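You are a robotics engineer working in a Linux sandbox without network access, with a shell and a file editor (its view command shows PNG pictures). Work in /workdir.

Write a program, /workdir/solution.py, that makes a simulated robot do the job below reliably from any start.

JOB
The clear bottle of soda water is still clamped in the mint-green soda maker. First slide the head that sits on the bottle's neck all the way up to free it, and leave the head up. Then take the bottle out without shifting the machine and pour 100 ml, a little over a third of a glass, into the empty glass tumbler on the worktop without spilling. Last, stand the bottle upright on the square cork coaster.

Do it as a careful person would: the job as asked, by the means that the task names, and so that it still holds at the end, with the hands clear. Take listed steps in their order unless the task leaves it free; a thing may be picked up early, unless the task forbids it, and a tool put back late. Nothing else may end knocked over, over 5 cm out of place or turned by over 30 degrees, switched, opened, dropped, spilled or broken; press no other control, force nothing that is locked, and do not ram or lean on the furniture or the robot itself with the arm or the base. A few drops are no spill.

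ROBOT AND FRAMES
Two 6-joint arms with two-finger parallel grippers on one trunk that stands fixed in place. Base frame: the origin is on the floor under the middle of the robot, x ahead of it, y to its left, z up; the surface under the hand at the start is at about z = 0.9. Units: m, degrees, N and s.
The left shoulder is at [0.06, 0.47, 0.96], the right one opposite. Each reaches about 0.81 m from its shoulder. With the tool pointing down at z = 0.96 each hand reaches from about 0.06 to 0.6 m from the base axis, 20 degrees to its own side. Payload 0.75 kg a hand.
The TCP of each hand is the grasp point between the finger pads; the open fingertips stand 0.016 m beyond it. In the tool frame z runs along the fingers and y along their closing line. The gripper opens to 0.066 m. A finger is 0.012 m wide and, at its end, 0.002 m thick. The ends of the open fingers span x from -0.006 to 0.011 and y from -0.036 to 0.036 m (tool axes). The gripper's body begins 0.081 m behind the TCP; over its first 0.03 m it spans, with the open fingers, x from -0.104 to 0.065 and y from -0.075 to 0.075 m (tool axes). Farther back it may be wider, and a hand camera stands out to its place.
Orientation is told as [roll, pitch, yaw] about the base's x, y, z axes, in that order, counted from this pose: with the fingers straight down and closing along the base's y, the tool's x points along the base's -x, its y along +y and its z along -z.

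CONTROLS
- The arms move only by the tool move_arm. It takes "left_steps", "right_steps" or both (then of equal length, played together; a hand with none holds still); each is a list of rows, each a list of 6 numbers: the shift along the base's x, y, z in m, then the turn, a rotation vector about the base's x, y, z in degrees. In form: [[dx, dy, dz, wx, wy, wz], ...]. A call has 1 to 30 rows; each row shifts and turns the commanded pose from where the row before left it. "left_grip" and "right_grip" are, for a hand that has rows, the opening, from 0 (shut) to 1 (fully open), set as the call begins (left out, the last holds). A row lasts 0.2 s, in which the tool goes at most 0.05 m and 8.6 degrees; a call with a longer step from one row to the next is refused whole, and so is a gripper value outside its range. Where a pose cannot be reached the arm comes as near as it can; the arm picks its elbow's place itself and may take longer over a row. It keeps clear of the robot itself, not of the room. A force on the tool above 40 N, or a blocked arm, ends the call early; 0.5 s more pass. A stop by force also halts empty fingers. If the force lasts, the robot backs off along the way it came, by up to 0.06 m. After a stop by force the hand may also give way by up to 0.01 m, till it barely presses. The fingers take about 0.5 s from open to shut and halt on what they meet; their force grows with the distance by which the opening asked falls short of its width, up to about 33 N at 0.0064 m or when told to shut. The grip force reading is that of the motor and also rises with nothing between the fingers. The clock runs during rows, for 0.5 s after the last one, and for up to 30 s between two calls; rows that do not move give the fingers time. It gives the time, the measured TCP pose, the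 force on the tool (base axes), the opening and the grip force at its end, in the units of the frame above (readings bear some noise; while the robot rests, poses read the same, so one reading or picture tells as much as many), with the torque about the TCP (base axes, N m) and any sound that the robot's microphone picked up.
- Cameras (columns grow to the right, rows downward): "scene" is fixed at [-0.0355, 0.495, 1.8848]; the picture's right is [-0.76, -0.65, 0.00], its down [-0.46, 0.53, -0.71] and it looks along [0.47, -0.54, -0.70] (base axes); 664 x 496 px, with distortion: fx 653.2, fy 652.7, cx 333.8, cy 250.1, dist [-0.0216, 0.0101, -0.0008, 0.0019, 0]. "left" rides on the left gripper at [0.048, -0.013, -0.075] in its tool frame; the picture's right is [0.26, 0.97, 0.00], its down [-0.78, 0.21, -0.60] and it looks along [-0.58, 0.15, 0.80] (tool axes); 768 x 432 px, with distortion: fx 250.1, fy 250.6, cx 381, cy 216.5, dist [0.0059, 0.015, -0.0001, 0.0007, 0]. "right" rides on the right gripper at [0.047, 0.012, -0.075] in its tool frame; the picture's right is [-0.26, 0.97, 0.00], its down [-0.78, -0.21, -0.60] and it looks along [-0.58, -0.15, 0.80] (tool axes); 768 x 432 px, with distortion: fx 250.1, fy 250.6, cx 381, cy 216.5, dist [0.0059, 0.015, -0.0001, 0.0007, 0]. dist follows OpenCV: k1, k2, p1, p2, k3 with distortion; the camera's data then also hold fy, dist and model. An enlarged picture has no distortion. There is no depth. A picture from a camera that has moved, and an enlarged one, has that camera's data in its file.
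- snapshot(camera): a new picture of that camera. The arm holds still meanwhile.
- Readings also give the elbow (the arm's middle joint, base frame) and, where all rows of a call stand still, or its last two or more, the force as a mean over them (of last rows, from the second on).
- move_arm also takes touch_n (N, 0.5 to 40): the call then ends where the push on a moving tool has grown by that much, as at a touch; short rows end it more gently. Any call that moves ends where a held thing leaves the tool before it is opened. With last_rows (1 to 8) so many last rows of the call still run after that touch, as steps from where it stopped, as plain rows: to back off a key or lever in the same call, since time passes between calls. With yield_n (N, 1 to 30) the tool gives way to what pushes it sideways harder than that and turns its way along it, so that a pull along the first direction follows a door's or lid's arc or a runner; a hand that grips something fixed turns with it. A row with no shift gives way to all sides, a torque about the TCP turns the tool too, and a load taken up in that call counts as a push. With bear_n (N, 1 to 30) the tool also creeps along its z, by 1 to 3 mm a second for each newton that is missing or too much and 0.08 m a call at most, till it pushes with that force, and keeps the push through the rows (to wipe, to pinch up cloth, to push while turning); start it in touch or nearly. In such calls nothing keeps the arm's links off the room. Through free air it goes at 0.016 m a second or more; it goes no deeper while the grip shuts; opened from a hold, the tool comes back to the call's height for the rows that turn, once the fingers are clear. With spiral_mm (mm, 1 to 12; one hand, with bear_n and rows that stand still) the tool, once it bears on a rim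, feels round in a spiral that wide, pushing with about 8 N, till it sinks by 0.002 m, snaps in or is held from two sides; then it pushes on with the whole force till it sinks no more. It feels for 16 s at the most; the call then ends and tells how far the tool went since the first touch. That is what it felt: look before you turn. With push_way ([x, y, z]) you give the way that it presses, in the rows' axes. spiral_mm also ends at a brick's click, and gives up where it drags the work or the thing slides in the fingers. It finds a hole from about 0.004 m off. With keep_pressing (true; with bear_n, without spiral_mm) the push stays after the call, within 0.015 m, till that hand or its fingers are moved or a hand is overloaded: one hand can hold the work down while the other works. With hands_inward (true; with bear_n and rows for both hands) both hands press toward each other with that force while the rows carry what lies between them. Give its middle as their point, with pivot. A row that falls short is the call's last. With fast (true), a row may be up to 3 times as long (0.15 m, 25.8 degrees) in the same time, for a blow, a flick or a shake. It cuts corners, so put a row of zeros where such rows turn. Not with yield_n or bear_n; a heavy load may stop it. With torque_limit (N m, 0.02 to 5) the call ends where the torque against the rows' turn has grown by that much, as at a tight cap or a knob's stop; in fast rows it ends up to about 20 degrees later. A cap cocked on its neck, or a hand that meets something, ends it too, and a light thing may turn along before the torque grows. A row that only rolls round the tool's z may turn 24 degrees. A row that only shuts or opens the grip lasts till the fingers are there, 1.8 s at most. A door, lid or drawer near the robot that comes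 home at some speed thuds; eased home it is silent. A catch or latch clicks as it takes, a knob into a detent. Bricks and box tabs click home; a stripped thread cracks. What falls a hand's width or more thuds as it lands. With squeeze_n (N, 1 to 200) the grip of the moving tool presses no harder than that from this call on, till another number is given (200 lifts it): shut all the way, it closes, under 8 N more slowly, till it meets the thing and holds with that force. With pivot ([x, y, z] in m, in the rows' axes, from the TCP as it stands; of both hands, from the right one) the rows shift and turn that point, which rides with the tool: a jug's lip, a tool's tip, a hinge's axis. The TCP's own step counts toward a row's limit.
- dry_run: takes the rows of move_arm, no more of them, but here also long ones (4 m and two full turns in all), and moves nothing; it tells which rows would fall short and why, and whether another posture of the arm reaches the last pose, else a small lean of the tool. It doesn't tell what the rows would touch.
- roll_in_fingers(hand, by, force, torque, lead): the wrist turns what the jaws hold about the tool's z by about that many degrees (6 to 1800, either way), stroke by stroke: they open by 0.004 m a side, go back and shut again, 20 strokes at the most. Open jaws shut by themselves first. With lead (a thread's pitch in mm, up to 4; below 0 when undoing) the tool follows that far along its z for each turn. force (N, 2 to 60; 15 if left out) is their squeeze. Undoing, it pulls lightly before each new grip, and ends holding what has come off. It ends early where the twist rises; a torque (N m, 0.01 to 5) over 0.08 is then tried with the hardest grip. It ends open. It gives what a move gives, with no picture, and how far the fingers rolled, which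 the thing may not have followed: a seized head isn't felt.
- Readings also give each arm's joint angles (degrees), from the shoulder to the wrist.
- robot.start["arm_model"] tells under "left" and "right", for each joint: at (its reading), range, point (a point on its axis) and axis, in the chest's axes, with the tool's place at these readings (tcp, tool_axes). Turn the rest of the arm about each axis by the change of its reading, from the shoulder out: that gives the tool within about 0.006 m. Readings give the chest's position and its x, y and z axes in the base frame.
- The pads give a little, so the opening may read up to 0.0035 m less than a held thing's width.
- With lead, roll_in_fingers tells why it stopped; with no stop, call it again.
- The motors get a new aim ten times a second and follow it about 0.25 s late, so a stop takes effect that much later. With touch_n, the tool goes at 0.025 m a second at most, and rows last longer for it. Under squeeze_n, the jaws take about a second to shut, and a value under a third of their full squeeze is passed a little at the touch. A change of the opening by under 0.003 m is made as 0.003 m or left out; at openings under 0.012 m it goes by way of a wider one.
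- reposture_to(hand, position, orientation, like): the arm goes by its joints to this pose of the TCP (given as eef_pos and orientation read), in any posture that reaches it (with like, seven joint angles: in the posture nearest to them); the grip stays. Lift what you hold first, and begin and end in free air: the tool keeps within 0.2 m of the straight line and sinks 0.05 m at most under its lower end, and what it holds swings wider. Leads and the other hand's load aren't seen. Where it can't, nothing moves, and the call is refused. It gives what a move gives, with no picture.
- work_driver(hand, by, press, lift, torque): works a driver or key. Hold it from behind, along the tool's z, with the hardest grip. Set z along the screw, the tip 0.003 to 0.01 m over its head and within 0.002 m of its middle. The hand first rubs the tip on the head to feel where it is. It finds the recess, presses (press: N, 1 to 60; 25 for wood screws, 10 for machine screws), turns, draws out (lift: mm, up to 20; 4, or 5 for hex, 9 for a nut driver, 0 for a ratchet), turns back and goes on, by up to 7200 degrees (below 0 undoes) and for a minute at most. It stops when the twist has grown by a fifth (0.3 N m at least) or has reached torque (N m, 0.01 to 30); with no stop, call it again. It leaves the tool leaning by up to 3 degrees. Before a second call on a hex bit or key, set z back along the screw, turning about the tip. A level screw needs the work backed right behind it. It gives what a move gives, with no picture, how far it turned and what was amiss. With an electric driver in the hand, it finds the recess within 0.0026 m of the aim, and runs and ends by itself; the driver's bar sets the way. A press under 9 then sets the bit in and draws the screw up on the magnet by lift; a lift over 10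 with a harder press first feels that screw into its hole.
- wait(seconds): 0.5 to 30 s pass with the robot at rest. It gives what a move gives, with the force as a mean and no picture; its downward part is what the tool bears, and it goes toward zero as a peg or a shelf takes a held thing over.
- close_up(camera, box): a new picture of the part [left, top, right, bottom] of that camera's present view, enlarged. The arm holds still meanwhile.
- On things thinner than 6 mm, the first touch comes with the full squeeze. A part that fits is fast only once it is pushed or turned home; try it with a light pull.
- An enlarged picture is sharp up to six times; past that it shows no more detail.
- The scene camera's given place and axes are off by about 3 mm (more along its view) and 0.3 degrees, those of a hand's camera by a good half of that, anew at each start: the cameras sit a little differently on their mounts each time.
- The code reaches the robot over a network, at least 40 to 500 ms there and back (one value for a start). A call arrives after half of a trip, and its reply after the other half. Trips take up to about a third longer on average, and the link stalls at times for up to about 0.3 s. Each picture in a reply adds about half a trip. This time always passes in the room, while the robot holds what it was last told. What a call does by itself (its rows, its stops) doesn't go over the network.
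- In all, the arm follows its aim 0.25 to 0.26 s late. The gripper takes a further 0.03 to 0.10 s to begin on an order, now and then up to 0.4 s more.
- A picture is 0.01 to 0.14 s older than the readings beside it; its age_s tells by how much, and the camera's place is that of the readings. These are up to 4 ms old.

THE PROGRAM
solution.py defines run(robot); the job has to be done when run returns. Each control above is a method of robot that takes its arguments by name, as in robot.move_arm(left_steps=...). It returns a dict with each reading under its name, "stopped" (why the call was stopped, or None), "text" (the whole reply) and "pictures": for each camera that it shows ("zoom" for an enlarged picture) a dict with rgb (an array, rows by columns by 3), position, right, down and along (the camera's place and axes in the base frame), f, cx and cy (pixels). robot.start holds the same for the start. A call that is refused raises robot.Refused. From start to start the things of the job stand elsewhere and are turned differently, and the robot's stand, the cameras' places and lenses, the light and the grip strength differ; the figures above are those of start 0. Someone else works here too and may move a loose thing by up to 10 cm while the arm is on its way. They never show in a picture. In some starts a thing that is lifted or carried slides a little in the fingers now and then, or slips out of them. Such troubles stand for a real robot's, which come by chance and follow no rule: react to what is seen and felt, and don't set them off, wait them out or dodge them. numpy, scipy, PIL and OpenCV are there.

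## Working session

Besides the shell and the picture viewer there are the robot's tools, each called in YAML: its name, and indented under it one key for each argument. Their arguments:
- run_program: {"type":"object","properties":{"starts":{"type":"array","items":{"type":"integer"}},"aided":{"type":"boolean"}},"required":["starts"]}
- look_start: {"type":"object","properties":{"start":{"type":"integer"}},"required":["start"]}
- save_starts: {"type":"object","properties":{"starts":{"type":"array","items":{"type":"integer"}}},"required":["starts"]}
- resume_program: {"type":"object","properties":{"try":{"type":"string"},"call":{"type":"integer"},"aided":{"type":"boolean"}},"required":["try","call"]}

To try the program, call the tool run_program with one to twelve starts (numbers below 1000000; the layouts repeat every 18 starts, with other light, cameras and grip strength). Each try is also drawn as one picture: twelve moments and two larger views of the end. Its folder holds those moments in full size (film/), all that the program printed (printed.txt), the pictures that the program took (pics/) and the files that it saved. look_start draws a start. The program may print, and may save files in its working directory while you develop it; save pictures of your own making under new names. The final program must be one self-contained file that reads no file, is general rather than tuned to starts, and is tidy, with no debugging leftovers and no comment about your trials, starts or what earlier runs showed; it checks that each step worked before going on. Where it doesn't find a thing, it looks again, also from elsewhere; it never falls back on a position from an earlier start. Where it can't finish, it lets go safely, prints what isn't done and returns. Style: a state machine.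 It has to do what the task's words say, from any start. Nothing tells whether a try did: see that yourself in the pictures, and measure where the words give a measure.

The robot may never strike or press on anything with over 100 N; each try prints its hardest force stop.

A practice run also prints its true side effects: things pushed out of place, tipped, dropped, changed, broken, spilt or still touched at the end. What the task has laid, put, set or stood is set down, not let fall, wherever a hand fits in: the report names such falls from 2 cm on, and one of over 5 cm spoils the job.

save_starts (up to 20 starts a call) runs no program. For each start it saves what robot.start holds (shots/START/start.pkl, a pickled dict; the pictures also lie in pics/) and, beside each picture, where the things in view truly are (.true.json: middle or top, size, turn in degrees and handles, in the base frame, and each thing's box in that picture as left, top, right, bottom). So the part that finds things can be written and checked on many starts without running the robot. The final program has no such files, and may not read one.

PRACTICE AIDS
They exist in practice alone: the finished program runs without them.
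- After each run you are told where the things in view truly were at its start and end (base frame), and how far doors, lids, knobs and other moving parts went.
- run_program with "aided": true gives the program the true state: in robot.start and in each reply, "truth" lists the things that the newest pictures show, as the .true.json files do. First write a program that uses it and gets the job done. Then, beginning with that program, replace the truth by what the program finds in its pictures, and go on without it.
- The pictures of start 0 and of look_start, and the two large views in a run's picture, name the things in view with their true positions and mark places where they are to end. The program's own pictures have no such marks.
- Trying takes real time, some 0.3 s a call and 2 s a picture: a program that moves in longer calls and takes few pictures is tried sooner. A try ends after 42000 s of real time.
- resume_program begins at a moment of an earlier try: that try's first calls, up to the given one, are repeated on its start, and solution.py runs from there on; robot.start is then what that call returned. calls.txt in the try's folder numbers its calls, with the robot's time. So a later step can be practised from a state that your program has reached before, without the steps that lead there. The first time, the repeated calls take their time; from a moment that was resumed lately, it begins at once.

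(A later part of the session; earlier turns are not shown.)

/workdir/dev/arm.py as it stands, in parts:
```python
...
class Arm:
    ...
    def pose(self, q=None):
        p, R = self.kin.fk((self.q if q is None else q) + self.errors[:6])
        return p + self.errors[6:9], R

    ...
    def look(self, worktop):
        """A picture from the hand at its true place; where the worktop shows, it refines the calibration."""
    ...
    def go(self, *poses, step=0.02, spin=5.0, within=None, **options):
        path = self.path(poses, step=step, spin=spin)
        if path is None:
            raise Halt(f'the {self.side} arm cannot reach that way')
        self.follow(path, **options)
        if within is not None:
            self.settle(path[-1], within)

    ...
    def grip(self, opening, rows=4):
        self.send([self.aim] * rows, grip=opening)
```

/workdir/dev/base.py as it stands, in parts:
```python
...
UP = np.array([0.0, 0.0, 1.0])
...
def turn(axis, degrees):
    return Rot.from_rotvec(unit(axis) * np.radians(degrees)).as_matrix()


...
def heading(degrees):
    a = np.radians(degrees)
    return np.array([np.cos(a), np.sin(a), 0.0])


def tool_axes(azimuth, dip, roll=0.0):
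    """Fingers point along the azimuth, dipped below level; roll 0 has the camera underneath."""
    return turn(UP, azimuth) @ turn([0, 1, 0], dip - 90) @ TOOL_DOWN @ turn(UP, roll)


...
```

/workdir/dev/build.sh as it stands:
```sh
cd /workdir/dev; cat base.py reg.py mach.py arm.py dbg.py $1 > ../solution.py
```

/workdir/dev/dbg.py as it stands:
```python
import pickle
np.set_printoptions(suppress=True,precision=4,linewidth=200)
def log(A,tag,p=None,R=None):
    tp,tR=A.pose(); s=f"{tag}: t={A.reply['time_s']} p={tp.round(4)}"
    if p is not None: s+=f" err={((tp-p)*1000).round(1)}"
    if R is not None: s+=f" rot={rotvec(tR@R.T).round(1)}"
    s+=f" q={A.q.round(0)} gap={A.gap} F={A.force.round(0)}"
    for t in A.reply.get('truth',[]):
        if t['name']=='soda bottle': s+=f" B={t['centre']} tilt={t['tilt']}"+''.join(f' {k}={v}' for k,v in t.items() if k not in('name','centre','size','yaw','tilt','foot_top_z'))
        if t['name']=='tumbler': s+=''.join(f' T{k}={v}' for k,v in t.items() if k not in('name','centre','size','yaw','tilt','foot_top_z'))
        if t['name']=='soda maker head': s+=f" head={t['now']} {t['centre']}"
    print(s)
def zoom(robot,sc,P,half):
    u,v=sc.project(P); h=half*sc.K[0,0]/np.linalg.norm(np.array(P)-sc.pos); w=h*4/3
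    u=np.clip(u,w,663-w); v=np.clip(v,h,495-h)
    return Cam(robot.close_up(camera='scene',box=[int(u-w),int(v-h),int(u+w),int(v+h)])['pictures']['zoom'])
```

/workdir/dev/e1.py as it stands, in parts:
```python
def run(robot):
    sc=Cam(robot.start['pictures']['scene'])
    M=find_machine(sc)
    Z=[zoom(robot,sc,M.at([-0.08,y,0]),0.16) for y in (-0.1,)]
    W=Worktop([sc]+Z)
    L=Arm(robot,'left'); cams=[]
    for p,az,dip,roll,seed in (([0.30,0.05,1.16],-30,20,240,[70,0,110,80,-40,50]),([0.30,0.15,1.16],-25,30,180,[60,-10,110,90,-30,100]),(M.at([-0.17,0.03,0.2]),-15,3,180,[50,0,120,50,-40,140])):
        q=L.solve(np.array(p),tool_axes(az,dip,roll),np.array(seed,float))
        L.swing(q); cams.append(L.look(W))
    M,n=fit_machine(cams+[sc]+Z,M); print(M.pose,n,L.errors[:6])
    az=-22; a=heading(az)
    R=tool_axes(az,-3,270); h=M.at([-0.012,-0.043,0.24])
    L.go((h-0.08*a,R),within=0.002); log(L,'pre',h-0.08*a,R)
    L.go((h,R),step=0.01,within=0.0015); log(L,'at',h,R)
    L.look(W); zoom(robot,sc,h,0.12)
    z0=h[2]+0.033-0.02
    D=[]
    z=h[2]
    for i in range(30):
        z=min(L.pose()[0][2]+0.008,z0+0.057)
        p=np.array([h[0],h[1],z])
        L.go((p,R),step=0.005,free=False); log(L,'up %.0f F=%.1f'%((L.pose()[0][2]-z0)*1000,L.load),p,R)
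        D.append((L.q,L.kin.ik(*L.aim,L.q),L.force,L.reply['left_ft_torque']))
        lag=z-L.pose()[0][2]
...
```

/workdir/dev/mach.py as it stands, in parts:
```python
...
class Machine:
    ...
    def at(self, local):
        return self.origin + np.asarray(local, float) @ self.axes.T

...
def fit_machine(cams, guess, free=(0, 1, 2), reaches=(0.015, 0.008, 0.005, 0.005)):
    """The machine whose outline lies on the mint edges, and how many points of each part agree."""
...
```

run_program:
  starts: [0]
  aided: true

```text
start 0: the program ran to its end; ended at 42 s after 31 calls; force stops 0; side effects: none; picture: runs/010_start0/film.png
truly, at the start (base frame, m): soda maker head middle [0.511, 0.15, 1.139], slid to 0.055 (shut 0.0, open 0.055); soda bottle middle [0.511, 0.165, 1.01], turned 90.0 degrees; tumbler middle [0.472, -0.082, 0.95], turned -30.0 degrees; cork coaster middle [0.47, -0.357, 0.902], turned 23.0 degrees; kitchen scale tare button middle [0.374, 0.255, 0.919], slid to -0.0 (shut 0.0, open 0.002); kitchen scale middle [0.46, 0.31, 0.909], turned -90.0 degrees; stand mixer beater middle [0.55, 0.7, 1.031], turned to 0.0 degrees (shut 0.0, open 180.0); mixer bowl middle [0.55, 0.682, 1.016], turned -90.0 degrees; stand mixer head middle [0.631, 0.7, 1.186], turned to -0.0 degrees (shut 0.0, open 50.0); slow cooker heat dial middle [0.543, -0.2, 0.952], turned to 210.0 degrees (shut 210.0, open 0.0); sandwich press plate middle [0.643, -0.65, 0.993], turned to -0.0 degrees (shut 0.0, open 100.0); sandwich press switch middle [0.529, -0.76, 0.928], turned to -7.0 degrees (shut -7.0, open 7.0)
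truly, at the end (base frame, m): soda maker head middle [0.51, 0.152, 1.194], slid to 0.0 (shut 0.0, open 0.055); soda bottle middle [0.51, 0.166, 1.01], turned 91.0 degrees; tumbler middle [0.472, -0.082, 0.95], turned -30.0 degrees; cork coaster middle [0.47, -0.357, 0.902], turned 23.0 degrees; soda gas button middle [0.511, 0.051, 1.234], slid to -0.0 (shut 0.0, open 0.003); soda maker middle [0.51, 0.116, 1.065], turned -179.0 degrees; kitchen scale tare button middle [0.374, 0.255, 0.919], slid to -0.0 (shut 0.0, open 0.002); kitchen scale middle [0.46, 0.311, 0.909], turned -89.0 degrees; lid middle [0.75, 0.17, 1.034], turned -90.0 degrees; lid middle [0.75, 0.29, 1.034], turned -90.0 degrees; flakes jar middle [0.75, 0.17, 0.969], turned -90.0 degrees; slow cooker heat dial middle [0.543, -0.2, 0.952], turned to 210.0 degrees (shut 210.0, open 0.0); sandwich press plate middle [0.643, -0.65, 0.993], turned to -0.0 degrees (shut 0.0, open 100.0); lentils jar middle [0.75, 0.29, 0.969], turned -90.0 degrees; sandwich press switch middle [0.529, -0.76, 0.928], turned to -7.0 degrees (shut -7.0, open 7.0); lid middle [0.75, 0.41, 1.034], turned -90.0 degrees
truly, parts that move: soda maker head slides from 0 (shut) to 55 (open) mm: 55 at the start, -0 to 55 on the way, 0 at the end; kitchen scale tare button slides from 0 (shut) to 2 (open) mm: -0 at the start, -0 to -0 on the way, -0 at the end; stand mixer beater turns from 0 (shut) to 180 (open) degrees: 0 at the start, 0 to 0 on the way, 0 at the end; stand mixer head turns from 0 (shut) to 50 (open) degrees: -0 at the start, -0 to -0 on the way, -0 at the end; slow cooker heat dial turns from 210 (shut) to 0 (open) degrees: 210 at the start, 210 to 210 on the way, 210 at the end; sandwich press plate turns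 from 0 (shut) to 100 (open) degrees: -0 at the start, -0 to -0 on the way, -0 at the end; sandwich press switch turns from -7 (shut) to 7 (open) degrees: -7 at the start, -7 to -7 on the way, -7 at the end; soda gas button slides from 0 (shut) to 3 (open) mm: -0 at the start, -0 to -0 on the way, -0 at the end
] tilt=0
up 10 F=8.7: t=27.5 p=[0.5003 0.1186 1.1629] err=[ 0.7 -0.7 -5.8] rot=[0.3 0.6 0. ] q=[ 49.   7. 102.  49. -32.  42.] gap=0.066 F=[  3.  -3. -23.] head=0.0452 [0.511, 0.15, 1.148] B=[0.511, 0.165, 1.011] tilt=0
up 15 F=10.1: t=28.6 p=[0.5002 0.1189 1.1677] err=[ 0.6 -0.5 -3.2] rot=[0.  0.6 0. ] q=[ 49.   7. 101.  50. -31.  41.] gap=0.066 F=[  4.  -5. -20.] head=0.0401 [0.51, 0.151, 1.154] B=[0.511, 0.165, 1.011] tilt=0
up 24 F=10.8: t=29.6 p=[0.5002 0.1193 1.1771] err=[ 0.5 -0.1  1.4] rot=[-0.2  0.2 -0.1] q=[ 48.   6. 100.  50. -31.  40.] gap=0.066 F=[  4.  -5. -22.] head=0.0311 [0.511, 0.151, 1.162] B=[0.511, 0.165, 1.011] tilt=0
up 30 F=10.1: t=30.6 p=[0.5003 0.1192 1.1834] err=[ 0.7 -0.1 -1.7] rot=[-0.1  0.2 -0.1] q=[ 48.   6.  99.  52. -30.  38.] gap=0.066 F=[  2.  -3. -22.] head=0.0238 [0.511, 0.151, 1.17] B=[0.511, 0.165, 1.01] tilt=0
up 41 F=10.3: t=31.7 p=[0.5001 0.1191 1.1944] err=[ 0.4 -0.3  3. ] rot=[-0.3  0.1 -0.2] q=[ 48.   6.  98.  55. -29.  35.] gap=0.066 F=[  0.  -2. -21.] head=0.0132 [0.511, 0.151, 1.18] B=[0.511, 0.165, 1.01] tilt=0
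up 50 F=9.1: t=32.7 p=[0.5001 0.1181 1.203 ] err=[ 0.4 -1.2  0.6] rot=[-0.4  0.3 -0.4] q=[ 48.   5.  96.  57. -28.  32.] gap=0.066 F=[ -2.  -1. -20.] head=0.0051 [0.511, 0.15, 1.189] B=[0.511, 0.165, 1.011] tilt=0
up 54 F=8.6: t=33.8 p=[0.5005 0.1182 1.2074] err=[ 0.9 -1.1 -2.6] rot=[ 0.2  0.5 -0.5] q=[ 48.   5.  96.  60. -27.  29.] gap=0.066 F=[ -0.  -2. -21.] head=0.0008 [0.511, 0.15, 1.193] B=[0.511, 0.165, 1.011] tilt=0
up 55 F=9.1: t=34.6 p=[0.5001 0.1189 1.2084] err=[ 0.5 -0.4 -1.6] rot=[-0.2  0.3 -0.4] q=[ 48.   5.  96.  59. -27.  30.] gap=0.066 F=[ 15. -18.  -8.] head=-0.0 [0.511, 0.151, 1.194] B=[0.511, 0.165, 1.011] tilt=0
up 55 F=9.3: t=35.4 p=[0.5001 0.1192 1.2085] err=[ 0.4 -0.1 -1.5] rot=[-0.1  0.4 -0.1] q=[ 48.   5.  96.  60. -28.  29.] gap=0.066 F=[ -2.   4. -24.] head=-0.0 [0.511, 0.151, 1.194] B=[0.511, 0.166, 1.011] tilt=0
up 56 F=9.4: t=36.3 p=[0.4997 0.1187 1.2086] err=[ 0.  -0.6 -1.4] rot=[ 0.   0.4 -0.1] q=[ 49.   5.  96.  60. -28.  28.] gap=0.066 F=[ -6.   4. -23.] head=-0.0 [0.51, 0.151, 1.194] B=[0.51, 0.166, 1.011] tilt=0
down: t=38.5 p=[0.4994 0.1179 1.1972] err=[-0.2 -1.4  2.2] rot=[-0.2 -0.2 -0.1] q=[ 49.   6.  98.  55. -29.  34.] gap=0.066 F=[ 4. -1.  6.] head=0.0 [0.51, 0.152, 1.194] B=[0.51, 0.166, 1.01] tilt=0
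back: t=41.5 p=[0.4274 0.1501 1.1946] q=[ 54.  -7. 113.  58. -35.  33.] gap=0.066 F=[ 12. -13.   3.] head=0.0 [0.51, 0.152, 1.194] B=[0.51, 0.166, 1.01] tilt=0
```

```bash
cd /workdir; python3 - <<'E'
s=open('dev/dbg.py').read()
s=s.replace("    print(s)\n","    note(s)\ndef note(*a):\n    with open('log.txt','a') as f: print(*a,file=f)\n")
open('dev/dbg.py','w').write(s)
s=open('dev/e1.py').read()
s=s.replace("print(M.pose,n","note(M.pose,n").replace("    L.look(W); zoom(robot,sc,h,0.12)\n","").replace("    zoom(robot,sc,h,0.12)\n","")
s+='''
    az=-15; a=heading(az)
    R=tool_axes(az,0,180); n=M.at([0,0,0.193])
    L.go((n-0.11*a,R),within=0.002); log(L,'pre',n-0.11*a,R)
    c=L.look(W); z=zoom(robot,sc,n,0.15); M,k=fit_machine([c,z],Machine(*M.pose[:3],0.055),free=(0,1,2,3)); note(M.pose,k)
    n=M.at([0,0,0.191])+0.003*a
    L.go((n,R),step=0.01,within=0.001); log(L,'at',n,R)
    L.grip(0.0,6); log(L,'shut',n,R)
    L.look(W)
    L.load=3.2
    L.go((n+0.022*UP,R),step=0.005); log(L,'lift',n+0.022*UP,R)
    p=n+0.022*UP-0.13*a
    L.go((p,R),step=0.01); log(L,'out',p,R)
    p=p+0.02*UP
    for th in (0,30,55,30,0):
        R2=turn(a,-th)@R
        L.go((p,R2)); log(L,'tilt %d'%th,p,R2)
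        if th==55: L.look(W); zoom(robot,sc,p-0.05*UP,0.15)
    L.look(W)
'''
open('dev/e1.py','w').write(s)
E
sh dev/build.sh e1.py
```

```text
(no output)
```

run_program:
  starts: [3,4,7,8,12,13]
  aided: true

```text
start 3: the program crashed; ended at 69 s after 50 calls; force stops 0; side effects: soda bottle is still touched; picture: runs/011_start3/film.png
truly, at the start (base frame, m): soda maker head middle [0.561, 0.25, 1.139], slid to 0.055 (shut 0.0, open 0.055); soda bottle middle [0.561, 0.265, 1.01], turned 90.0 degrees; tumbler middle [0.494, 0.017, 0.95], turned -110.0 degrees; cork coaster middle [0.467, -0.098, 0.902], turned -108.0 degrees; kitchen scale middle [0.51, 0.41, 0.909], turned -90.0 degrees; sandwich press switch middle [0.579, -0.66, 0.928], turned to -7.0 degrees (shut -7.0, open 7.0); soda gas button middle [0.561, 0.15, 1.234], slid to -0.0 (shut 0.0, open 0.003); soda maker middle [0.561, 0.215, 1.065], turned -180.0 degrees; sandwich press plate middle [0.693, -0.55, 0.993], turned to -0.0 degrees (shut 0.0, open 100.0)
truly, at the end (base frame, m): soda maker head middle [0.559, 0.256, 1.194], slid to 0.0 (shut 0.0, open 0.055); soda bottle middle [0.433, 0.302, 1.052], turned 92.0 degrees; tumbler middle [0.494, 0.017, 0.95], turned -110.0 degrees; cork coaster middle [0.467, -0.098, 0.902], turned -108.0 degrees; soda maker middle [0.56, 0.221, 1.065], turned -178.0 degrees; soda gas button middle [0.562, 0.156, 1.234], slid to -0.0 (shut 0.0, open 0.003); kitchen scale tare button middle [0.426, 0.356, 0.919], slid to -0.0 (shut 0.0, open 0.002); kitchen scale middle [0.51, 0.414, 0.909], turned -88.0 degrees; lid middle [0.8, 0.27, 1.034], turned -90.0 degrees; lid middle [0.8, 0.39, 1.034], turned -90.0 degrees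; flakes jar middle [0.8, 0.27, 0.969], turned -90.0 degrees; sandwich press switch middle [0.579, -0.66, 0.928], turned to -7.0 degrees (shut -7.0, open 7.0); lentils jar middle [0.8, 0.39, 0.969], turned -90.0 degrees; napkin drawer middle [0.548, 0.19, 0.749], slid to 0.0 (shut 0.0, open 0.35); lid middle [0.8, 0.51, 1.034], turned -90.0 degrees; sandwich press plate middle [0.693, -0.55, 0.993], turned to -0.0 degrees (shut 0.0, open 100.0)
truly, parts that move: soda maker head slides from 0 (shut) to 55 (open) mm: 55 at the start, -0 to 55 on the way, 0 at the end; sandwich press switch turns from -7 (shut) to 7 (open) degrees: -7 at the start, -7 to -7 on the way, -7 at the end; soda gas button slides from 0 (shut) to 3 (open) mm: -0 at the start, -0 to -0 on the way, -0 at the end; sandwich press plate turns from 0 (shut) to 100 (open) degrees: -0 at the start, -0 to -0 on the way, -0 at the end; slow cooker heat dial turns from 210 (shut) to 0 (open) degrees: 210 at the start, 210 to 210 on the way, 210 at the end; napkin drawer slides from 0 (shut) to 350 (open) mm: 0 at the start, 0 to 0 on the way, 0 at the end; kitchen scale tare button slides from 0 (shut) to 2 (open) mm: -0 at the start, -0 to -0 on the way, -0 at the end
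Traceback (most recent call last):
  File "solution.py", line 565, in run
    L.go((p,R2)); log(L,'tilt %d'%th,p,R2)
    ~~~~^^^^^^^^
  File "solution.py", line 478, in go
    raise Halt(f'the {self.side} arm cannot reach that way')
<run_path>.Halt: the left arm cannot reach that way

start 4: the program ran to its end; ended at 70 s after 41 calls; force stops 0; side effects: soda maker tipped; soda bottle tipped; spilled 234 ml or g; flakes jar was pushed out of place; soda maker was pushed out of place; something was spilt; picture: runs/011_start4/film.png
truly, at the start (base frame, m): soda maker head middle [0.511, 0.15, 1.139], slid to 0.055 (shut 0.0, open 0.055); soda bottle middle [0.511, 0.165, 1.01], turned 90.0 degrees; tumbler middle [0.467, -0.088, 0.95], turned -101.0 degrees; cork coaster middle [0.447, -0.219, 0.902], turned 129.0 degrees; kitchen scale tare button middle [0.374, 0.255, 0.919], slid to -0.0 (shut 0.0, open 0.002); kitchen scale middle [0.46, 0.31, 0.909], turned -90.0 degrees; stand mixer beater middle [0.55, 0.7, 1.031], turned to 0.0 degrees (shut 0.0, open 180.0); mixer bowl middle [0.55, 0.682, 1.016], turned -90.0 degrees; stand mixer head middle [0.631, 0.7, 1.186], turned to -0.0 degrees (shut 0.0, open 50.0); slow cooker heat dial middle [0.543, -0.2, 0.952], turned to 210.0 degrees (shut 210.0, open 0.0); sandwich press plate middle [0.643, -0.65, 0.993], turned to -0.0 degrees (shut 0.0, open 100.0)
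truly, at the end (base frame, m): soda maker head middle [0.742, 0.197, 0.954], slid to 0.0508 (shut 0.0, open 0.055); soda bottle middle [0.622, 0.154, 0.94], turned 100.0 degrees; tumbler middle [0.467, -0.088, 0.95], turned -101.0 degrees; cork coaster middle [0.447, -0.219, 0.902], turned 129.0 degrees; soda maker middle [0.684, 0.135, 0.956], turned 23.0 degrees; slow cooker lid middle [0.673, -0.2, 1.105], turned -90.0 degrees; slow cooker heat dial middle [0.543, -0.2, 0.952], turned to 210.0 degrees (shut 210.0, open 0.0); slow cooker middle [0.673, -0.2, 0.99], turned -90.0 degrees; kitchen scale tare button middle [0.374, 0.255, 0.919], slid to -0.0 (shut 0.0, open 0.002); kitchen scale middle [0.46, 0.31, 0.909], turned -90.0 degrees; napkin drawer middle [0.498, 0.09, 0.749], slid to 0.0 (shut 0.0, open 0.35); lid middle [0.754, 0.299, 1.034], turned -88.0 degrees; lid middle [0.832, 0.223, 1.034], turned 161.0 degrees; lentils jar middle [0.754, 0.299, 0.969], turned -88.0 degrees; sandwich press plate middle [0.643, -0.65, 0.993], turned to -0.0 degrees (shut 0.0, open 100.0); flakes jar middle [0.832, 0.223, 0.969], turned 161.0 degrees
truly, parts that move: soda maker head slides from 0 (shut) to 55 (open) mm: 55 at the start, 50.8 to 55 on the way, 50.8 at the end; kitchen scale tare button slides from 0 (shut) to 2 (open) mm: -0 at the start, -0 to -0 on the way, -0 at the end; stand mixer beater turns from 0 (shut) to 180 (open) degrees: 0 at the start, 0 to 0 on the way, 0 at the end; stand mixer head turns from 0 (shut) to 50 (open) degrees: -0 at the start, -0 to -0 on the way, -0 at the end; slow cooker heat dial turns from 210 (shut) to 0 (open) degrees: 210 at the start, 210 to 210 on the way, 210 at the end; sandwich press plate turns from 0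 (shut) to 100 (open) degrees: -0 at the start, -0 to -0 on the way, -0 at the end; soda gas button slides from 0 (shut) to 3 (open) mm: -0 at the start, -0 to -0 on the way, -0 at the end; napkin drawer slides from 0 (shut) to 350 (open) mm: 0 at the start, 0 to 0 on the way, 0 at the end

start 7: the program crashed; ended at 37 s after 24 calls; force stops 1, the hardest at 40 N; side effects: soda head is still touched; picture: runs/011_start7/film.png
truly, at the start (base frame, m): soda maker head middle [0.561, 0.25, 1.139], slid to 0.055 (shut 0.0, open 0.055); soda bottle middle [0.561, 0.265, 1.01], turned 90.0 degrees; tumbler middle [0.517, -0.046, 0.95], turned -148.0 degrees; cork coaster middle [0.476, -0.201, 0.902], turned -36.0 degrees; kitchen scale middle [0.51, 0.41, 0.909], turned -90.0 degrees; sandwich press switch middle [0.579, -0.66, 0.928], turned to -7.0 degrees (shut -7.0, open 7.0); soda gas button middle [0.561, 0.15, 1.234], slid to -0.0 (shut 0.0, open 0.003); soda maker middle [0.561, 0.215, 1.065], turned -180.0 degrees; sandwich press plate middle [0.693, -0.55, 0.993], turned to -0.0 degrees (shut 0.0, open 100.0)
truly, at the end (base frame, m): soda maker head middle [0.564, 0.251, 1.151], slid to 0.0467 (shut 0.0, open 0.055); soda bottle middle [0.563, 0.269, 1.014], turned 92.0 degrees; tumbler middle [0.517, -0.046, 0.95], turned -148.0 degrees; cork coaster middle [0.476, -0.201, 0.902], turned -36.0 degrees; soda gas button middle [0.567, 0.148, 1.235], slid to -0.0 (shut 0.0, open 0.003); soda maker middle [0.565, 0.218, 1.068], turned -178.0 degrees; lid middle [0.8, 0.27, 1.034], turned -90.0 degrees; kitchen scale tare button middle [0.426, 0.357, 0.919], slid to -0.0 (shut 0.0, open 0.002); flakes jar middle [0.8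, 0.27, 0.969], turned -90.0 degrees; kitchen scale middle [0.51, 0.415, 0.909], turned -88.0 degrees; lid middle [0.8, 0.39, 1.034], turned -90.0 degrees; lentils jar middle [0.8, 0.39, 0.969], turned -90.0 degrees; slow cooker lid middle [0.723, -0.1, 1.105], turned -90.0 degrees; slow cooker heat dial middle [0.593, -0.1, 0.952], turned to 210.0 degrees (shut 210.0, open 0.0); lid middle [0.8, 0.51, 1.034], turned -90.0 degrees; sandwich press switch middle [0.579, -0.66, 0.928], turned to -7.0 degrees (shut -7.0, open 7.0)
truly, parts that move: soda maker head slides from 0 (shut) to 55 (open) mm: 55 at the start, 46.7 to 55 on the way, 46.7 at the end; sandwich press switch turns from -7 (shut) to 7 (open) degrees: -7 at the start, -7 to -7 on the way, -7 at the end; soda gas button slides from 0 (shut) to 3 (open) mm: -0 at the start, -0 to -0 on the way, -0 at the end; sandwich press plate turns from 0 (shut) to 100 (open) degrees: -0 at the start, -0 to -0 on the way, -0 at the end; slow cooker heat dial turns from 210 (shut) to 0 (open) degrees: 210 at the start, 210 to 210 on the way, 210 at the end; kitchen scale tare button slides from 0 (shut) to 2 (open) mm: -0 at the start, -0 to -0 on the way, -0 at the end; napkin drawer slides from 0 (shut) to 350 (open) mm: 0 at the start, 0 to 0 on the way, 0 at the end
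Traceback (most recent call last):
  File "solution.py", line 539, in run
    L.go((p,R),step=0.005,free=False); log(L,'up %.0f F=%.1f'%((L.pose()[0][2]-z0)*1000,L.load),p,R)
    ~~~~^^^^^^^^^^^^^^^^^^^^^^^^^^^^^
  File "solution.py", line 479, in go
    self.follow(path, **options)
    ~~~~~~~~~~~^^^^^^^^^^^^^^^^^
  File "solution.py", line 446, in follow
    self.send(aims, **options)
    ~~~~~~~~~^^^^^^^^^^^^^^^^^
  File "solution.py", line 436, in send
    raise Halt(f"the {self.side} arm was stopped: {reply['stopped']}")
<run_path>.Halt: the left arm was stopped: stopped in row 2 (left hand): the force on the tool passed its limit at 40 N (the readings are from after the stop); the commanded pose is now the measured one

start 8: the program crashed; ended at 33 s after 24 calls; force stops 0; side effects: soda head is still touched; soda bottle does not stay where it was left; picture: runs/011_start8/film.png
truly, at the start (base frame, m): soda maker head middle [0.561, 0.15, 1.139], slid to 0.055 (shut 0.0, open 0.055); soda bottle middle [0.561, 0.165, 1.01], turned 90.0 degrees; tumbler middle [0.421, -0.05, 0.95], turned 54.0 degrees; cork coaster middle [0.425, -0.249, 0.902], turned 143.0 degrees; kitchen scale tare button middle [0.424, 0.255, 0.919], slid to -0.0 (shut 0.0, open 0.002); kitchen scale middle [0.51, 0.31, 0.909], turned -90.0 degrees; stand mixer beater middle [0.6, 0.7, 1.031], turned to 0.0 degrees (shut 0.0, open 180.0); mixer bowl middle [0.6, 0.682, 1.016], turned -90.0 degrees; stand mixer head middle [0.681, 0.7, 1.186], turned to -0.0 degrees (shut 0.0, open 50.0); slow cooker heat dial middle [0.593, -0.2, 0.952], turned to 210.0 degrees (shut 210.0, open 0.0)
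truly, at the end (base frame, m): soda maker head middle [0.562, 0.15, 1.147], slid to 0.0546 (shut 0.0, open 0.055); soda bottle middle [0.561, 0.172, 1.02], turned 92.0 degrees; tumbler middle [0.421, -0.05, 0.95], turned 54.0 degrees; cork coaster middle [0.425, -0.249, 0.902], turned 143.0 degrees; soda gas button middle [0.566, 0.044, 1.236], slid to -0.0 (shut 0.0, open 0.003); soda maker middle [0.563, 0.119, 1.071], turned -178.0 degrees; lid middle [0.8, 0.17, 1.034], turned -90.0 degrees; kitchen scale tare button middle [0.426, 0.264, 0.919], slid to -0.0 (shut 0.0, open 0.002); kitchen scale middle [0.509, 0.322, 0.909], turned -88.0 degrees; flakes jar middle [0.8, 0.17, 0.969], turned -90.0 degrees; lid middle [0.8, 0.29, 1.034], turned -90.0 degrees; lentils jar middle [0.8, 0.29, 0.969], turned -90.0 degrees; slow cooker lid middle [0.723, -0.2, 1.105], turned -90.0 degrees; slow cooker heat dial middle [0.593, -0.2, 0.952], turned to 210.0 degrees (shut 210.0, open 0.0); lid middle [0.8, 0.41, 1.034], turned -90.0 degrees; napkin drawer middle [0.548, 0.09, 0.749], slid to 0.0 (shut 0.0, open 0.35)
truly, parts that move: soda maker head slides from 0 (shut) to 55 (open) mm: 55 at the start, 54.6 to 55 on the way, 54.6 at the end; kitchen scale tare button slides from 0 (shut) to 2 (open) mm: -0 at the start, -0 to -0 on the way, -0 at the end; stand mixer beater turns from 0 (shut) to 180 (open) degrees: 0 at the start, 0 to 0 on the way, 0 at the end; stand mixer head turns from 0 (shut) to 50 (open) degrees: -0 at the start, -0 to -0 on the way, -0 at the end; slow cooker heat dial turns from 210 (shut) to 0 (open) degrees: 210 at the start, 210 to 210 on the way, 210 at the end; soda gas button slides from 0 (shut) to 3 (open) mm: -0 at the start, -0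 to -0 on the way, -0 at the end; napkin drawer slides from 0 (shut) to 350 (open) mm: 0 at the start, 0 to 0 on the way, 0 at the end
Traceback (most recent call last):
  File "solution.py", line 539, in run
    L.go((p,R),step=0.005,free=False); log(L,'up %.0f F=%.1f'%((L.pose()[0][2]-z0)*1000,L.load),p,R)
    ~~~~^^^^^^^^^^^^^^^^^^^^^^^^^^^^^
  File "solution.py", line 479, in go
    self.follow(path, **options)
    ~~~~~~~~~~~^^^^^^^^^^^^^^^^^
  File "solution.py", line 446, in follow
    self.send(aims, **options)
    ~~~~~~~~~^^^^^^^^^^^^^^^^^
  File "solution.py", line 436, in send
    raise Halt(f"the {self.side} arm was stopped: {reply['stopped']}")
<run_path>.Halt: the left arm was stopped: stopped in row 2 (left hand): the arm was blocked (hand on something outside); the commanded pose is now the measured one

start 12: the program crashed; ended at 65 s after 44 calls; force stops 1, the hardest at 40 N; side effects: none; picture: runs/011_start12/film.png
truly, at the start (base frame, m): soda maker head middle [0.511, 0.15, 1.139], slid to 0.055 (shut 0.0, open 0.055); soda bottle middle [0.511, 0.165, 1.01], turned 90.0 degrees; tumbler middle [0.463, -0.104, 0.95], turned 136.0 degrees; cork coaster middle [0.399, -0.374, 0.902], turned 73.0 degrees; kitchen scale tare button middle [0.374, 0.255, 0.919], slid to -0.0 (shut 0.0, open 0.002); kitchen scale middle [0.46, 0.31, 0.909], turned -90.0 degrees; stand mixer beater middle [0.55, 0.7, 1.031], turned to 0.0 degrees (shut 0.0, open 180.0); mixer bowl middle [0.55, 0.682, 1.016], turned -90.0 degrees; stand mixer head middle [0.631, 0.7, 1.186], turned to -0.0 degrees (shut 0.0, open 50.0); sandwich press plate middle [0.643, -0.65, 0.993], turned to -0.0 degrees (shut 0.0, open 100.0); sandwich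 press switch middle [0.529, -0.76, 0.928], turned to -7.0 degrees (shut -7.0, open 7.0)
truly, at the end (base frame, m): soda maker head middle [0.539, 0.147, 1.143], slid to 0.055 (shut 0.0, open 0.055); soda bottle middle [0.529, 0.163, 1.015], turned 91.0 degrees; tumbler middle [0.463, -0.104, 0.95], turned 136.0 degrees; cork coaster middle [0.399, -0.374, 0.902], turned 73.0 degrees; soda maker middle [0.532, 0.112, 1.07], turned 179.0 degrees; soda gas button middle [0.545, 0.046, 1.238], slid to -0.0 (shut 0.0, open 0.003); kitchen scale tare button middle [0.374, 0.255, 0.919], slid to -0.0 (shut 0.0, open 0.002); kitchen scale middle [0.46, 0.31, 0.909], turned -90.0 degrees; lid middle [0.75, 0.17, 1.034], turned -90.0 degrees; flakes jar middle [0.75, 0.17, 0.969], turned -90.0 degrees; lid middle [0.75, 0.29, 1.034], turned -90.0 degrees; lentils jar middle [0.75, 0.29, 0.969], turned -90.0 degrees; slow cooker heat dial middle [0.543, -0.2, 0.952], turned to 210.0 degrees (shut 210.0, open 0.0); napkin drawer middle [0.498, 0.09, 0.749], slid to 0.0 (shut 0.0, open 0.35); slow cooker lid middle [0.673, -0.2, 1.105], turned -90.0 degrees; sandwich press plate middle [0.643, -0.65, 0.993], turned to -0.0 degrees (shut 0.0, open 100.0)
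truly, parts that move: soda maker head slides from 0 (shut) to 55 (open) mm: 55 at the start, 38.5 to 55 on the way, 55 at the end; kitchen scale tare button slides from 0 (shut) to 2 (open) mm: -0 at the start, -0 to -0 on the way, -0 at the end; stand mixer beater turns from 0 (shut) to 180 (open) degrees: 0 at the start, 0 to 0 on the way, 0 at the end; stand mixer head turns from 0 (shut) to 50 (open) degrees: -0 at the start, -0 to -0 on the way, -0 at the end; sandwich press plate turns from 0 (shut) to 100 (open) degrees: -0 at the start, -0 to -0 on the way, -0 at the end; sandwich press switch turns from -7 (shut) to 7 (open) degrees: -7 at the start, -7 to -7 on the way, -7 at the end; soda gas button slides from 0 (shut) to 3 (open) mm: -0 at the start, -0 to -0 on the way, -0 at the end; slow cooker heat dial turns from 210 (shut) to 0 (open) degrees: 210 at the start, 210 to 210 on the way, 210 at the end
Traceback (most recent call last):
  File "solution.py", line 552, in run
    L.go((n-0.11*a,R),within=0.002); log(L,'pre',n-0.11*a,R)
    ~~~~^^^^^^^^^^^^^^^^^^^^^^^^^^^
  File "solution.py", line 479, in go
    self.follow(path, **options)
    ~~~~~~~~~~~^^^^^^^^^^^^^^^^^
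  File "solution.py", line 446, in follow
    self.send(aims, **options)
    ~~~~~~~~~^^^^^^^^^^^^^^^^^
  File "solution.py", line 436, in send
    raise Halt(f"the {self.side} arm was stopped: {reply['stopped']}")
<run_path>.Halt: the left arm was stopped: stopped in row 7 (left hand): the force on the tool passed its limit at 40 N (the readings are from after the stop); the commanded pose is now the measured one

start 13: the program crashed; ended at 38 s after 25 calls; force stops 1, the hardest at 40 N; side effects: soda head is still touched; picture: runs/011_start13/film.png
truly, at the start (base frame, m): soda maker head middle [0.511, 0.15, 1.139], slid to 0.055 (shut 0.0, open 0.055); soda bottle middle [0.511, 0.165, 1.01], turned 90.0 degrees; tumbler middle [0.419, -0.113, 0.95], turned 48.0 degrees; cork coaster middle [0.427, -0.368, 0.902], turned 101.0 degrees; kitchen scale tare button middle [0.374, 0.255, 0.919], slid to -0.0 (shut 0.0, open 0.002); kitchen scale middle [0.46, 0.31, 0.909], turned -90.0 degrees; stand mixer beater middle [0.55, 0.7, 1.031], turned to 0.0 degrees (shut 0.0, open 180.0); mixer bowl middle [0.55, 0.682, 1.016], turned -90.0 degrees; stand mixer head middle [0.631, 0.7, 1.186], turned to -0.0 degrees (shut 0.0, open 50.0); sandwich press plate middle [0.643, -0.65, 0.993], turned to -0.0 degrees (shut 0.0, open 100.0)
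truly, at the end (base frame, m): soda maker head middle [0.513, 0.149, 1.154], slid to 0.0413 (shut 0.0, open 0.055); soda bottle middle [0.513, 0.165, 1.012], turned 90.0 degrees; tumbler middle [0.419, -0.113, 0.95], turned 48.0 degrees; cork coaster middle [0.427, -0.368, 0.902], turned 101.0 degrees; soda gas button middle [0.513, 0.048, 1.234], slid to -0.0 (shut 0.0, open 0.003); soda maker middle [0.513, 0.115, 1.066], turned -180.0 degrees; lid middle [0.75, 0.17, 1.034], turned -90.0 degrees; kitchen scale tare button middle [0.374, 0.256, 0.919], slid to -0.0 (shut 0.0, open 0.002); kitchen scale middle [0.46, 0.311, 0.909], turned -90.0 degrees; lid middle [0.75, 0.29, 1.034], turned -90.0 degrees; flakes jar middle [0.75, 0.17, 0.969], turned -90.0 degrees; lentils jar middle [0.75, 0.29, 0.969], turned -90.0 degrees; slow cooker lid middle [0.673, -0.2, 1.105], turned -90.0 degrees; slow cooker heat dial middle [0.543, -0.2, 0.952], turned to 210.0 degrees (shut 210.0, open 0.0); lid middle [0.75, 0.41, 1.034], turned -90.0 degrees; slow cooker middle [0.673, -0.2, 0.99], turned -90.0 degrees
truly, parts that move: soda maker head slides from 0 (shut) to 55 (open) mm: 55 at the start, 41.3 to 55 on the way, 41.3 at the end; kitchen scale tare button slides from 0 (shut) to 2 (open) mm: -0 at the start, -0 to -0 on the way, -0 at the end; stand mixer beater turns from 0 (shut) to 180 (open) degrees: 0 at the start, 0 to 0 on the way, 0 at the end; stand mixer head turns from 0 (shut) to 50 (open) degrees: -0 at the start, -0 to -0 on the way, -0 at the end; sandwich press plate turns from 0 (shut) to 100 (open) degrees: -0 at the start, -0 to -0 on the way, -0 at the end; soda gas button slides from 0 (shut) to 3 (open) mm: -0 at the start, -0 to -0 on the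 way, -0 at the end; slow cooker heat dial turns from 210 (shut) to 0 (open) degrees: 210 at the start, 210 to 210 on the way, 210 at the end; napkin drawer slides from 0 (shut) to 350 (open) mm: 0 at the start, 0 to 0 on the way, 0 at the end
Traceback (most recent call last):
  File "solution.py", line 539, in run
    L.go((p,R),step=0.005,free=False); log(L,'up %.0f F=%.1f'%((L.pose()[0][2]-z0)*1000,L.load),p,R)
    ~~~~^^^^^^^^^^^^^^^^^^^^^^^^^^^^^
  File "solution.py", line 479, in go
    self.follow(path, **options)
    ~~~~~~~~~~~^^^^^^^^^^^^^^^^^
  File "solution.py", line 446, in follow
    self.send(aims, **options)
    ~~~~~~~~~^^^^^^^^^^^^^^^^^
  File "solution.py", line 436, in send
    raise Halt(f"the {self.side} arm was stopped: {reply['stopped']}")
<run_path>.Halt: the left arm was stopped: stopped in row 2 (left hand): the force on the tool passed its limit at 40 N (the readings are from after the stop); the commanded pose is now the measured one
```

```bash
cd /workdir
for s in 3 4 8 13; do echo == $s; grep -E '^up' runs/011_start$s/log.txt | sed -E 's/t=[0-9.]+ p=\[[^]]*\]//; s/q=\[[^]]*\] gap=[0-9.]+//; s/ +/ /g' | cut -c1-170 | tail -n +3 | head -15; done
```

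```text
== 3
up -3 F=1.5: err=[ 1.6 0. -7.3] rot=[0.1 0.7 0.4] F=[ -2. 0. -15.] head=0.055 [0.561, 0.25, 1.139] B=[0.561, 0.265, 1.01] tilt=0
up -4 F=3.4: err=[ 2.1 0.5 -8.9] rot=[0. 1.1 0.4] F=[ 2. -2. -15.] head=0.0549 [0.561, 0.25, 1.139] B=[0.561, 0.265, 1.011] tilt=0
up -1 F=5.4: err=[ 1.9 0.6 -5.5] rot=[-0.2 0.6 0. ] F=[ 7. -4. -13.] head=0.0531 [0.562, 0.25, 1.14] B=[0.562, 0.265, 1.011] tilt=0
up -1 F=6.7: err=[ 2.3 0.7 -7.8] rot=[0.5 0.9 0.1] F=[ 4. -2. -21.] head=0.0528 [0.562, 0.25, 1.141] B=[0.562, 0.265, 1.01] tilt=0
up 4 F=8.7: err=[ 2. 1. -2.7] rot=[0.2 0.2 0.5] F=[ 4. -3. -19.] head=0.0474 [0.562, 0.25, 1.146] B=[0.562, 0.265, 1.01] tilt=0
up 9 F=9.2: err=[ 2.3 1.2 -3.1] rot=[-0.3 0.4 0.6] F=[ 5. -1. -23.] head=0.0424 [0.562, 0.25, 1.151] B=[0.562, 0.265, 1.01] tilt=0
up 16 F=9.9: err=[ 1.2 1.6 -1. ] rot=[-0.4 0.2 0.3] F=[ 6. -4. -21.] head=0.0359 [0.561, 0.25, 1.158] B=[0.561, 0.265, 1.011] tilt=0
up 26 F=9.9: err=[0.9 1.2 1.9] rot=[-0.1 -0.4 0.4] F=[ 0. -0. -23.] head=0.0261 [0.561, 0.251, 1.168] B=[0.561, 0.265, 1.01] tilt=0
up 32 F=9.0: err=[ 0.8 0.9 -1.8] rot=[ 0.2 -0.1 0.5] F=[ 2. -3. -22.] head=0.0198 [0.561, 0.25, 1.174] B=[0.561, 0.265, 1.011] tilt=0
up 38 F=9.3: err=[ 1.3 1.8 -1.7] rot=[-0.6 0.1 0.4] F=[ 2. -3. -23.] head=0.0139 [0.561, 0.251, 1.18] B=[0.561, 0.265, 1.01] tilt=0
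up 46 F=9.5: err=[ 1.3 1.2 -0.8] rot=[ 0.2 -0.2 0.5] F=[ 2. -2. -22.] head=0.0066 [0.561, 0.251, 1.187] B=[0.561, 0.265, 1.01] tilt=0
up 52 F=9.4: err=[ 1.5 1.5 -1.2] rot=[ 0.2 -0.1 0.4] F=[ 2. -4. -21.] head=-0.0 [0.561, 0.25, 1.194] B=[0.561, 0.265, 1.011] tilt=0
up 52 F=9.5: err=[ 2. 1.5 -5.2] rot=[0.3 0.5 0.3] F=[ 1. -2. -23.] head=-0.0 [0.561, 0.25, 1.194] B=[0.561, 0.265, 1.011] tilt=0
up 52 F=10.7: err=[ 1.9 0.8 -5.1] rot=[-0. 0.7 0.1] F=[ 2. -3. -24.] head=-0.0 [0.561, 0.249, 1.194] B=[0.56, 0.265, 1.011] tilt=0
up 54 F=12.0: err=[ 0. -1.8 -2.5] rot=[0.2 0.2 0. ] F=[ 2. -2. -23.] head=-0.0 [0.559, 0.247, 1.196] B=[0.559, 0.264, 1.013] tilt=1
== 4
up 17 F=0.0: err=[-0.6 0.7 3.3] rot=[-0.2 -0.2 -0. ] F=[-2. 0. -8.] head=0.0509 [0.713, 0.19, 0.954] B=[0.589, 0.155, 0.941] tilt=101
up 23 F=0.0: err=[-0.3 0.5 -2.4] rot=[-0.1 0. 0. ] F=[-16. 14. -3.] head=0.0509 [0.713, 0.19, 0.954] B=[0.589, 0.155, 0.941] tilt=101
up 31 F=0.4: err=[-0.1 0.2 -0.2] rot=[-0.2 0. -0. ] F=[-16. 14. -4.] head=0.0509 [0.713, 0.19, 0.954] B=[0.589, 0.155, 0.941] tilt=101
up 38 F=0.2: err=[ 0.1 -0.2 -0.6] rot=[-0.3 0.1 -0. ] F=[-17. 16. -3.] head=0.0509 [0.713, 0.19, 0.954] B=[0.589, 0.155, 0.941] tilt=101
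up 45 F=0.0: err=[ 0.3 -0.3 -1.2] rot=[-0.2 0.1 -0. ] F=[-17. 17. -4.] head=0.0509 [0.713, 0.19, 0.954] B=[0.589, 0.155, 0.941] tilt=101
up 52 F=0.1: err=[ 0.3 -0.5 -1. ] rot=[-0.1 0.2 -0.1] F=[-15. 14. -3.] head=0.0509 [0.713, 0.19, 0.954] B=[0.589, 0.155, 0.941] tilt=101
up 60 F=0.1: err=[-1.3 1.1 3.3] rot=[-0.1 0. -0.1] F=[-2. 1. -7.] head=0.0509 [0.713, 0.19, 0.954] B=[0.589, 0.155, 0.941] tilt=101
== 8
up -1 F=0.7: err=[ 1.3 -1.2 -8. ] rot=[ 0.6 0.9 -0.1] F=[ -1. -3. -13.] head=0.055 [0.561, 0.15, 1.139] B=[0.561, 0.165, 1.01] tilt=0
up -1 F=2.7: err=[ 1.5 -1.3 -7.7] rot=[ 0.3 1.1 -0.1] F=[ 1. -3. -12.] head=0.055 [0.561, 0.15, 1.139] B=[0.561, 0.165, 1.011] tilt=0
up -1 F=4.7: err=[ 1.5 -1.2 -8.1] rot=[ 0.4 1.1 -0. ] F=[ -2. -2. -18.] head=0.055 [0.561, 0.15, 1.139] B=[0.561, 0.165, 1.011] tilt=0
up 0 F=6.7: err=[ 1.1 -1.4 -7. ] rot=[ 0.2 1.1 -0.2] F=[ 0. -4. -18.] head=0.0549 [0.561, 0.15, 1.139] B=[0.561, 0.165, 1.011] tilt=0
up 1 F=8.5: err=[ 1.4 -1.1 -7.6] rot=[ 0.7 0.9 -0. ] F=[ -2. -2. -25.] head=0.0549 [0.561, 0.15, 1.139] B=[0.562, 0.165, 1.01] tilt=0
up 1 F=10.5: err=[ 1.3 -1.3 -7.8] rot=[ 0.2 1. -0.1] F=[ 6. -6. -21.] head=0.0549 [0.561, 0.15, 1.14] B=[0.561, 0.165, 1.012] tilt=0
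up 2 F=12.5: err=[ 0.8 -2.1 -7.3] rot=[ 0.4 0.9 -0.2] F=[ 4. -5. -25.] head=0.0548 [0.561, 0.149, 1.14] B=[0.561, 0.166, 1.012] tilt=1
up 2 F=14.4: err=[ 1.1 -1.9 -7.5] rot=[ 0.5 0.9 -0. ] F=[ 4. -8. -29.] head=0.0548 [0.561, 0.149, 1.141] B=[0.561, 0.166, 1.013] tilt=1
up 4 F=16.3: err=[ 1.3 -2.1 -6.3] rot=[ 0.5 0.7 -0. ] F=[ 6. -7. -30.] head=0.0547 [0.561, 0.148, 1.144] B=[0.561, 0.168, 1.016] tilt=2
up 6 F=17.9: err=[ 1.2 -2.8 -5.5] rot=[0.6 0.3 0. ] F=[ 7. -10. -31.] head=0.0547 [0.561, 0.148, 1.147] B=[0.561, 0.17, 1.02] tilt=3
== 13
up -1 F=0.5: err=[ 1. 0.9 -8.5] rot=[0.6 0.8 0.1] F=[ -4. 1. -14.] head=0.055 [0.511, 0.15, 1.139] B=[0.511, 0.165, 1.01] tilt=0
up 0 F=2.5: err=[ 0.5 0.7 -7.3] rot=[0.7 0.9 0.2] F=[ 2. -1. -16.] head=0.055 [0.511, 0.15, 1.139] B=[0.511, 0.165, 1.01] tilt=0
up 0 F=4.4: err=[ 0.6 0.6 -7.7] rot=[0.6 1. 0.2] F=[ 0. 2. -17.] head=0.0549 [0.511, 0.15, 1.139] B=[0.511, 0.165, 1.011] tilt=0
up 0 F=6.4: err=[ 0.7 0.8 -8.3] rot=[0.6 1.1 0.2] F=[ -3. 2. -21.] head=0.0549 [0.511, 0.15, 1.139] B=[0.511, 0.165, 1.011] tilt=0
up 1 F=8.4: err=[ 0.5 -0.1 -6.7] rot=[ 0.5 0.9 -0. ] F=[ -3. -0. -22.] head=0.0545 [0.511, 0.149, 1.14] B=[0.511, 0.164, 1.012] tilt=0
up 3 F=10.1: err=[-0.1 -1.5 -6.8] rot=[ 0.5 1. -0. ] F=[ -3. 1. -26.] head=0.0536 [0.51, 0.148, 1.142] B=[0.51, 0.164, 1.012] tilt=1
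up 5 F=11.8: err=[ 0.1 -1.3 -5.4] rot=[0.6 0.8 0.1] F=[ -2. 0. -27.] head=0.0517 [0.511, 0.148, 1.144] B=[0.511, 0.165, 1.013] tilt=1
up 6 F=13.1: err=[ 0.1 -1.7 -7.4] rot=[ 0.6 0.8 -0. ] F=[ -0. -5. -28.] head=0.0504 [0.511, 0.148, 1.145] B=[0.511, 0.164, 1.013] tilt=1
up 8 F=15.1: err=[ 0.2 -2.2 -5.6] rot=[0.6 0.6 0.1] F=[ 3. -8. -28.] head=0.0482 [0.511, 0.147, 1.148] B=[0.511, 0.164, 1.013] tilt=1
up 9 F=16.4: err=[ 0.3 -2.9 -7. ] rot=[0.7 0.6 0. ] F=[ 4. -11. -33.] head=0.0471 [0.511, 0.147, 1.149] B=[0.511, 0.164, 1.014] tilt=1
up 12 F=18.2: err=[ 0.5 -3.1 -4.8] rot=[ 0.6 0.4 -0. ] F=[ 6. -13. -32.] head=0.0453 [0.512, 0.146, 1.151] B=[0.512, 0.164, 1.014] tilt=1
up 16 F=19.4: err=[ 0.8 -5.1 -4.6] rot=[ 0.7 0.4 -0.4] F=[ 9. -14. -34.] head=0.0418 [0.512, 0.144, 1.156] B=[0.512, 0.163, 1.015] tilt=2
```

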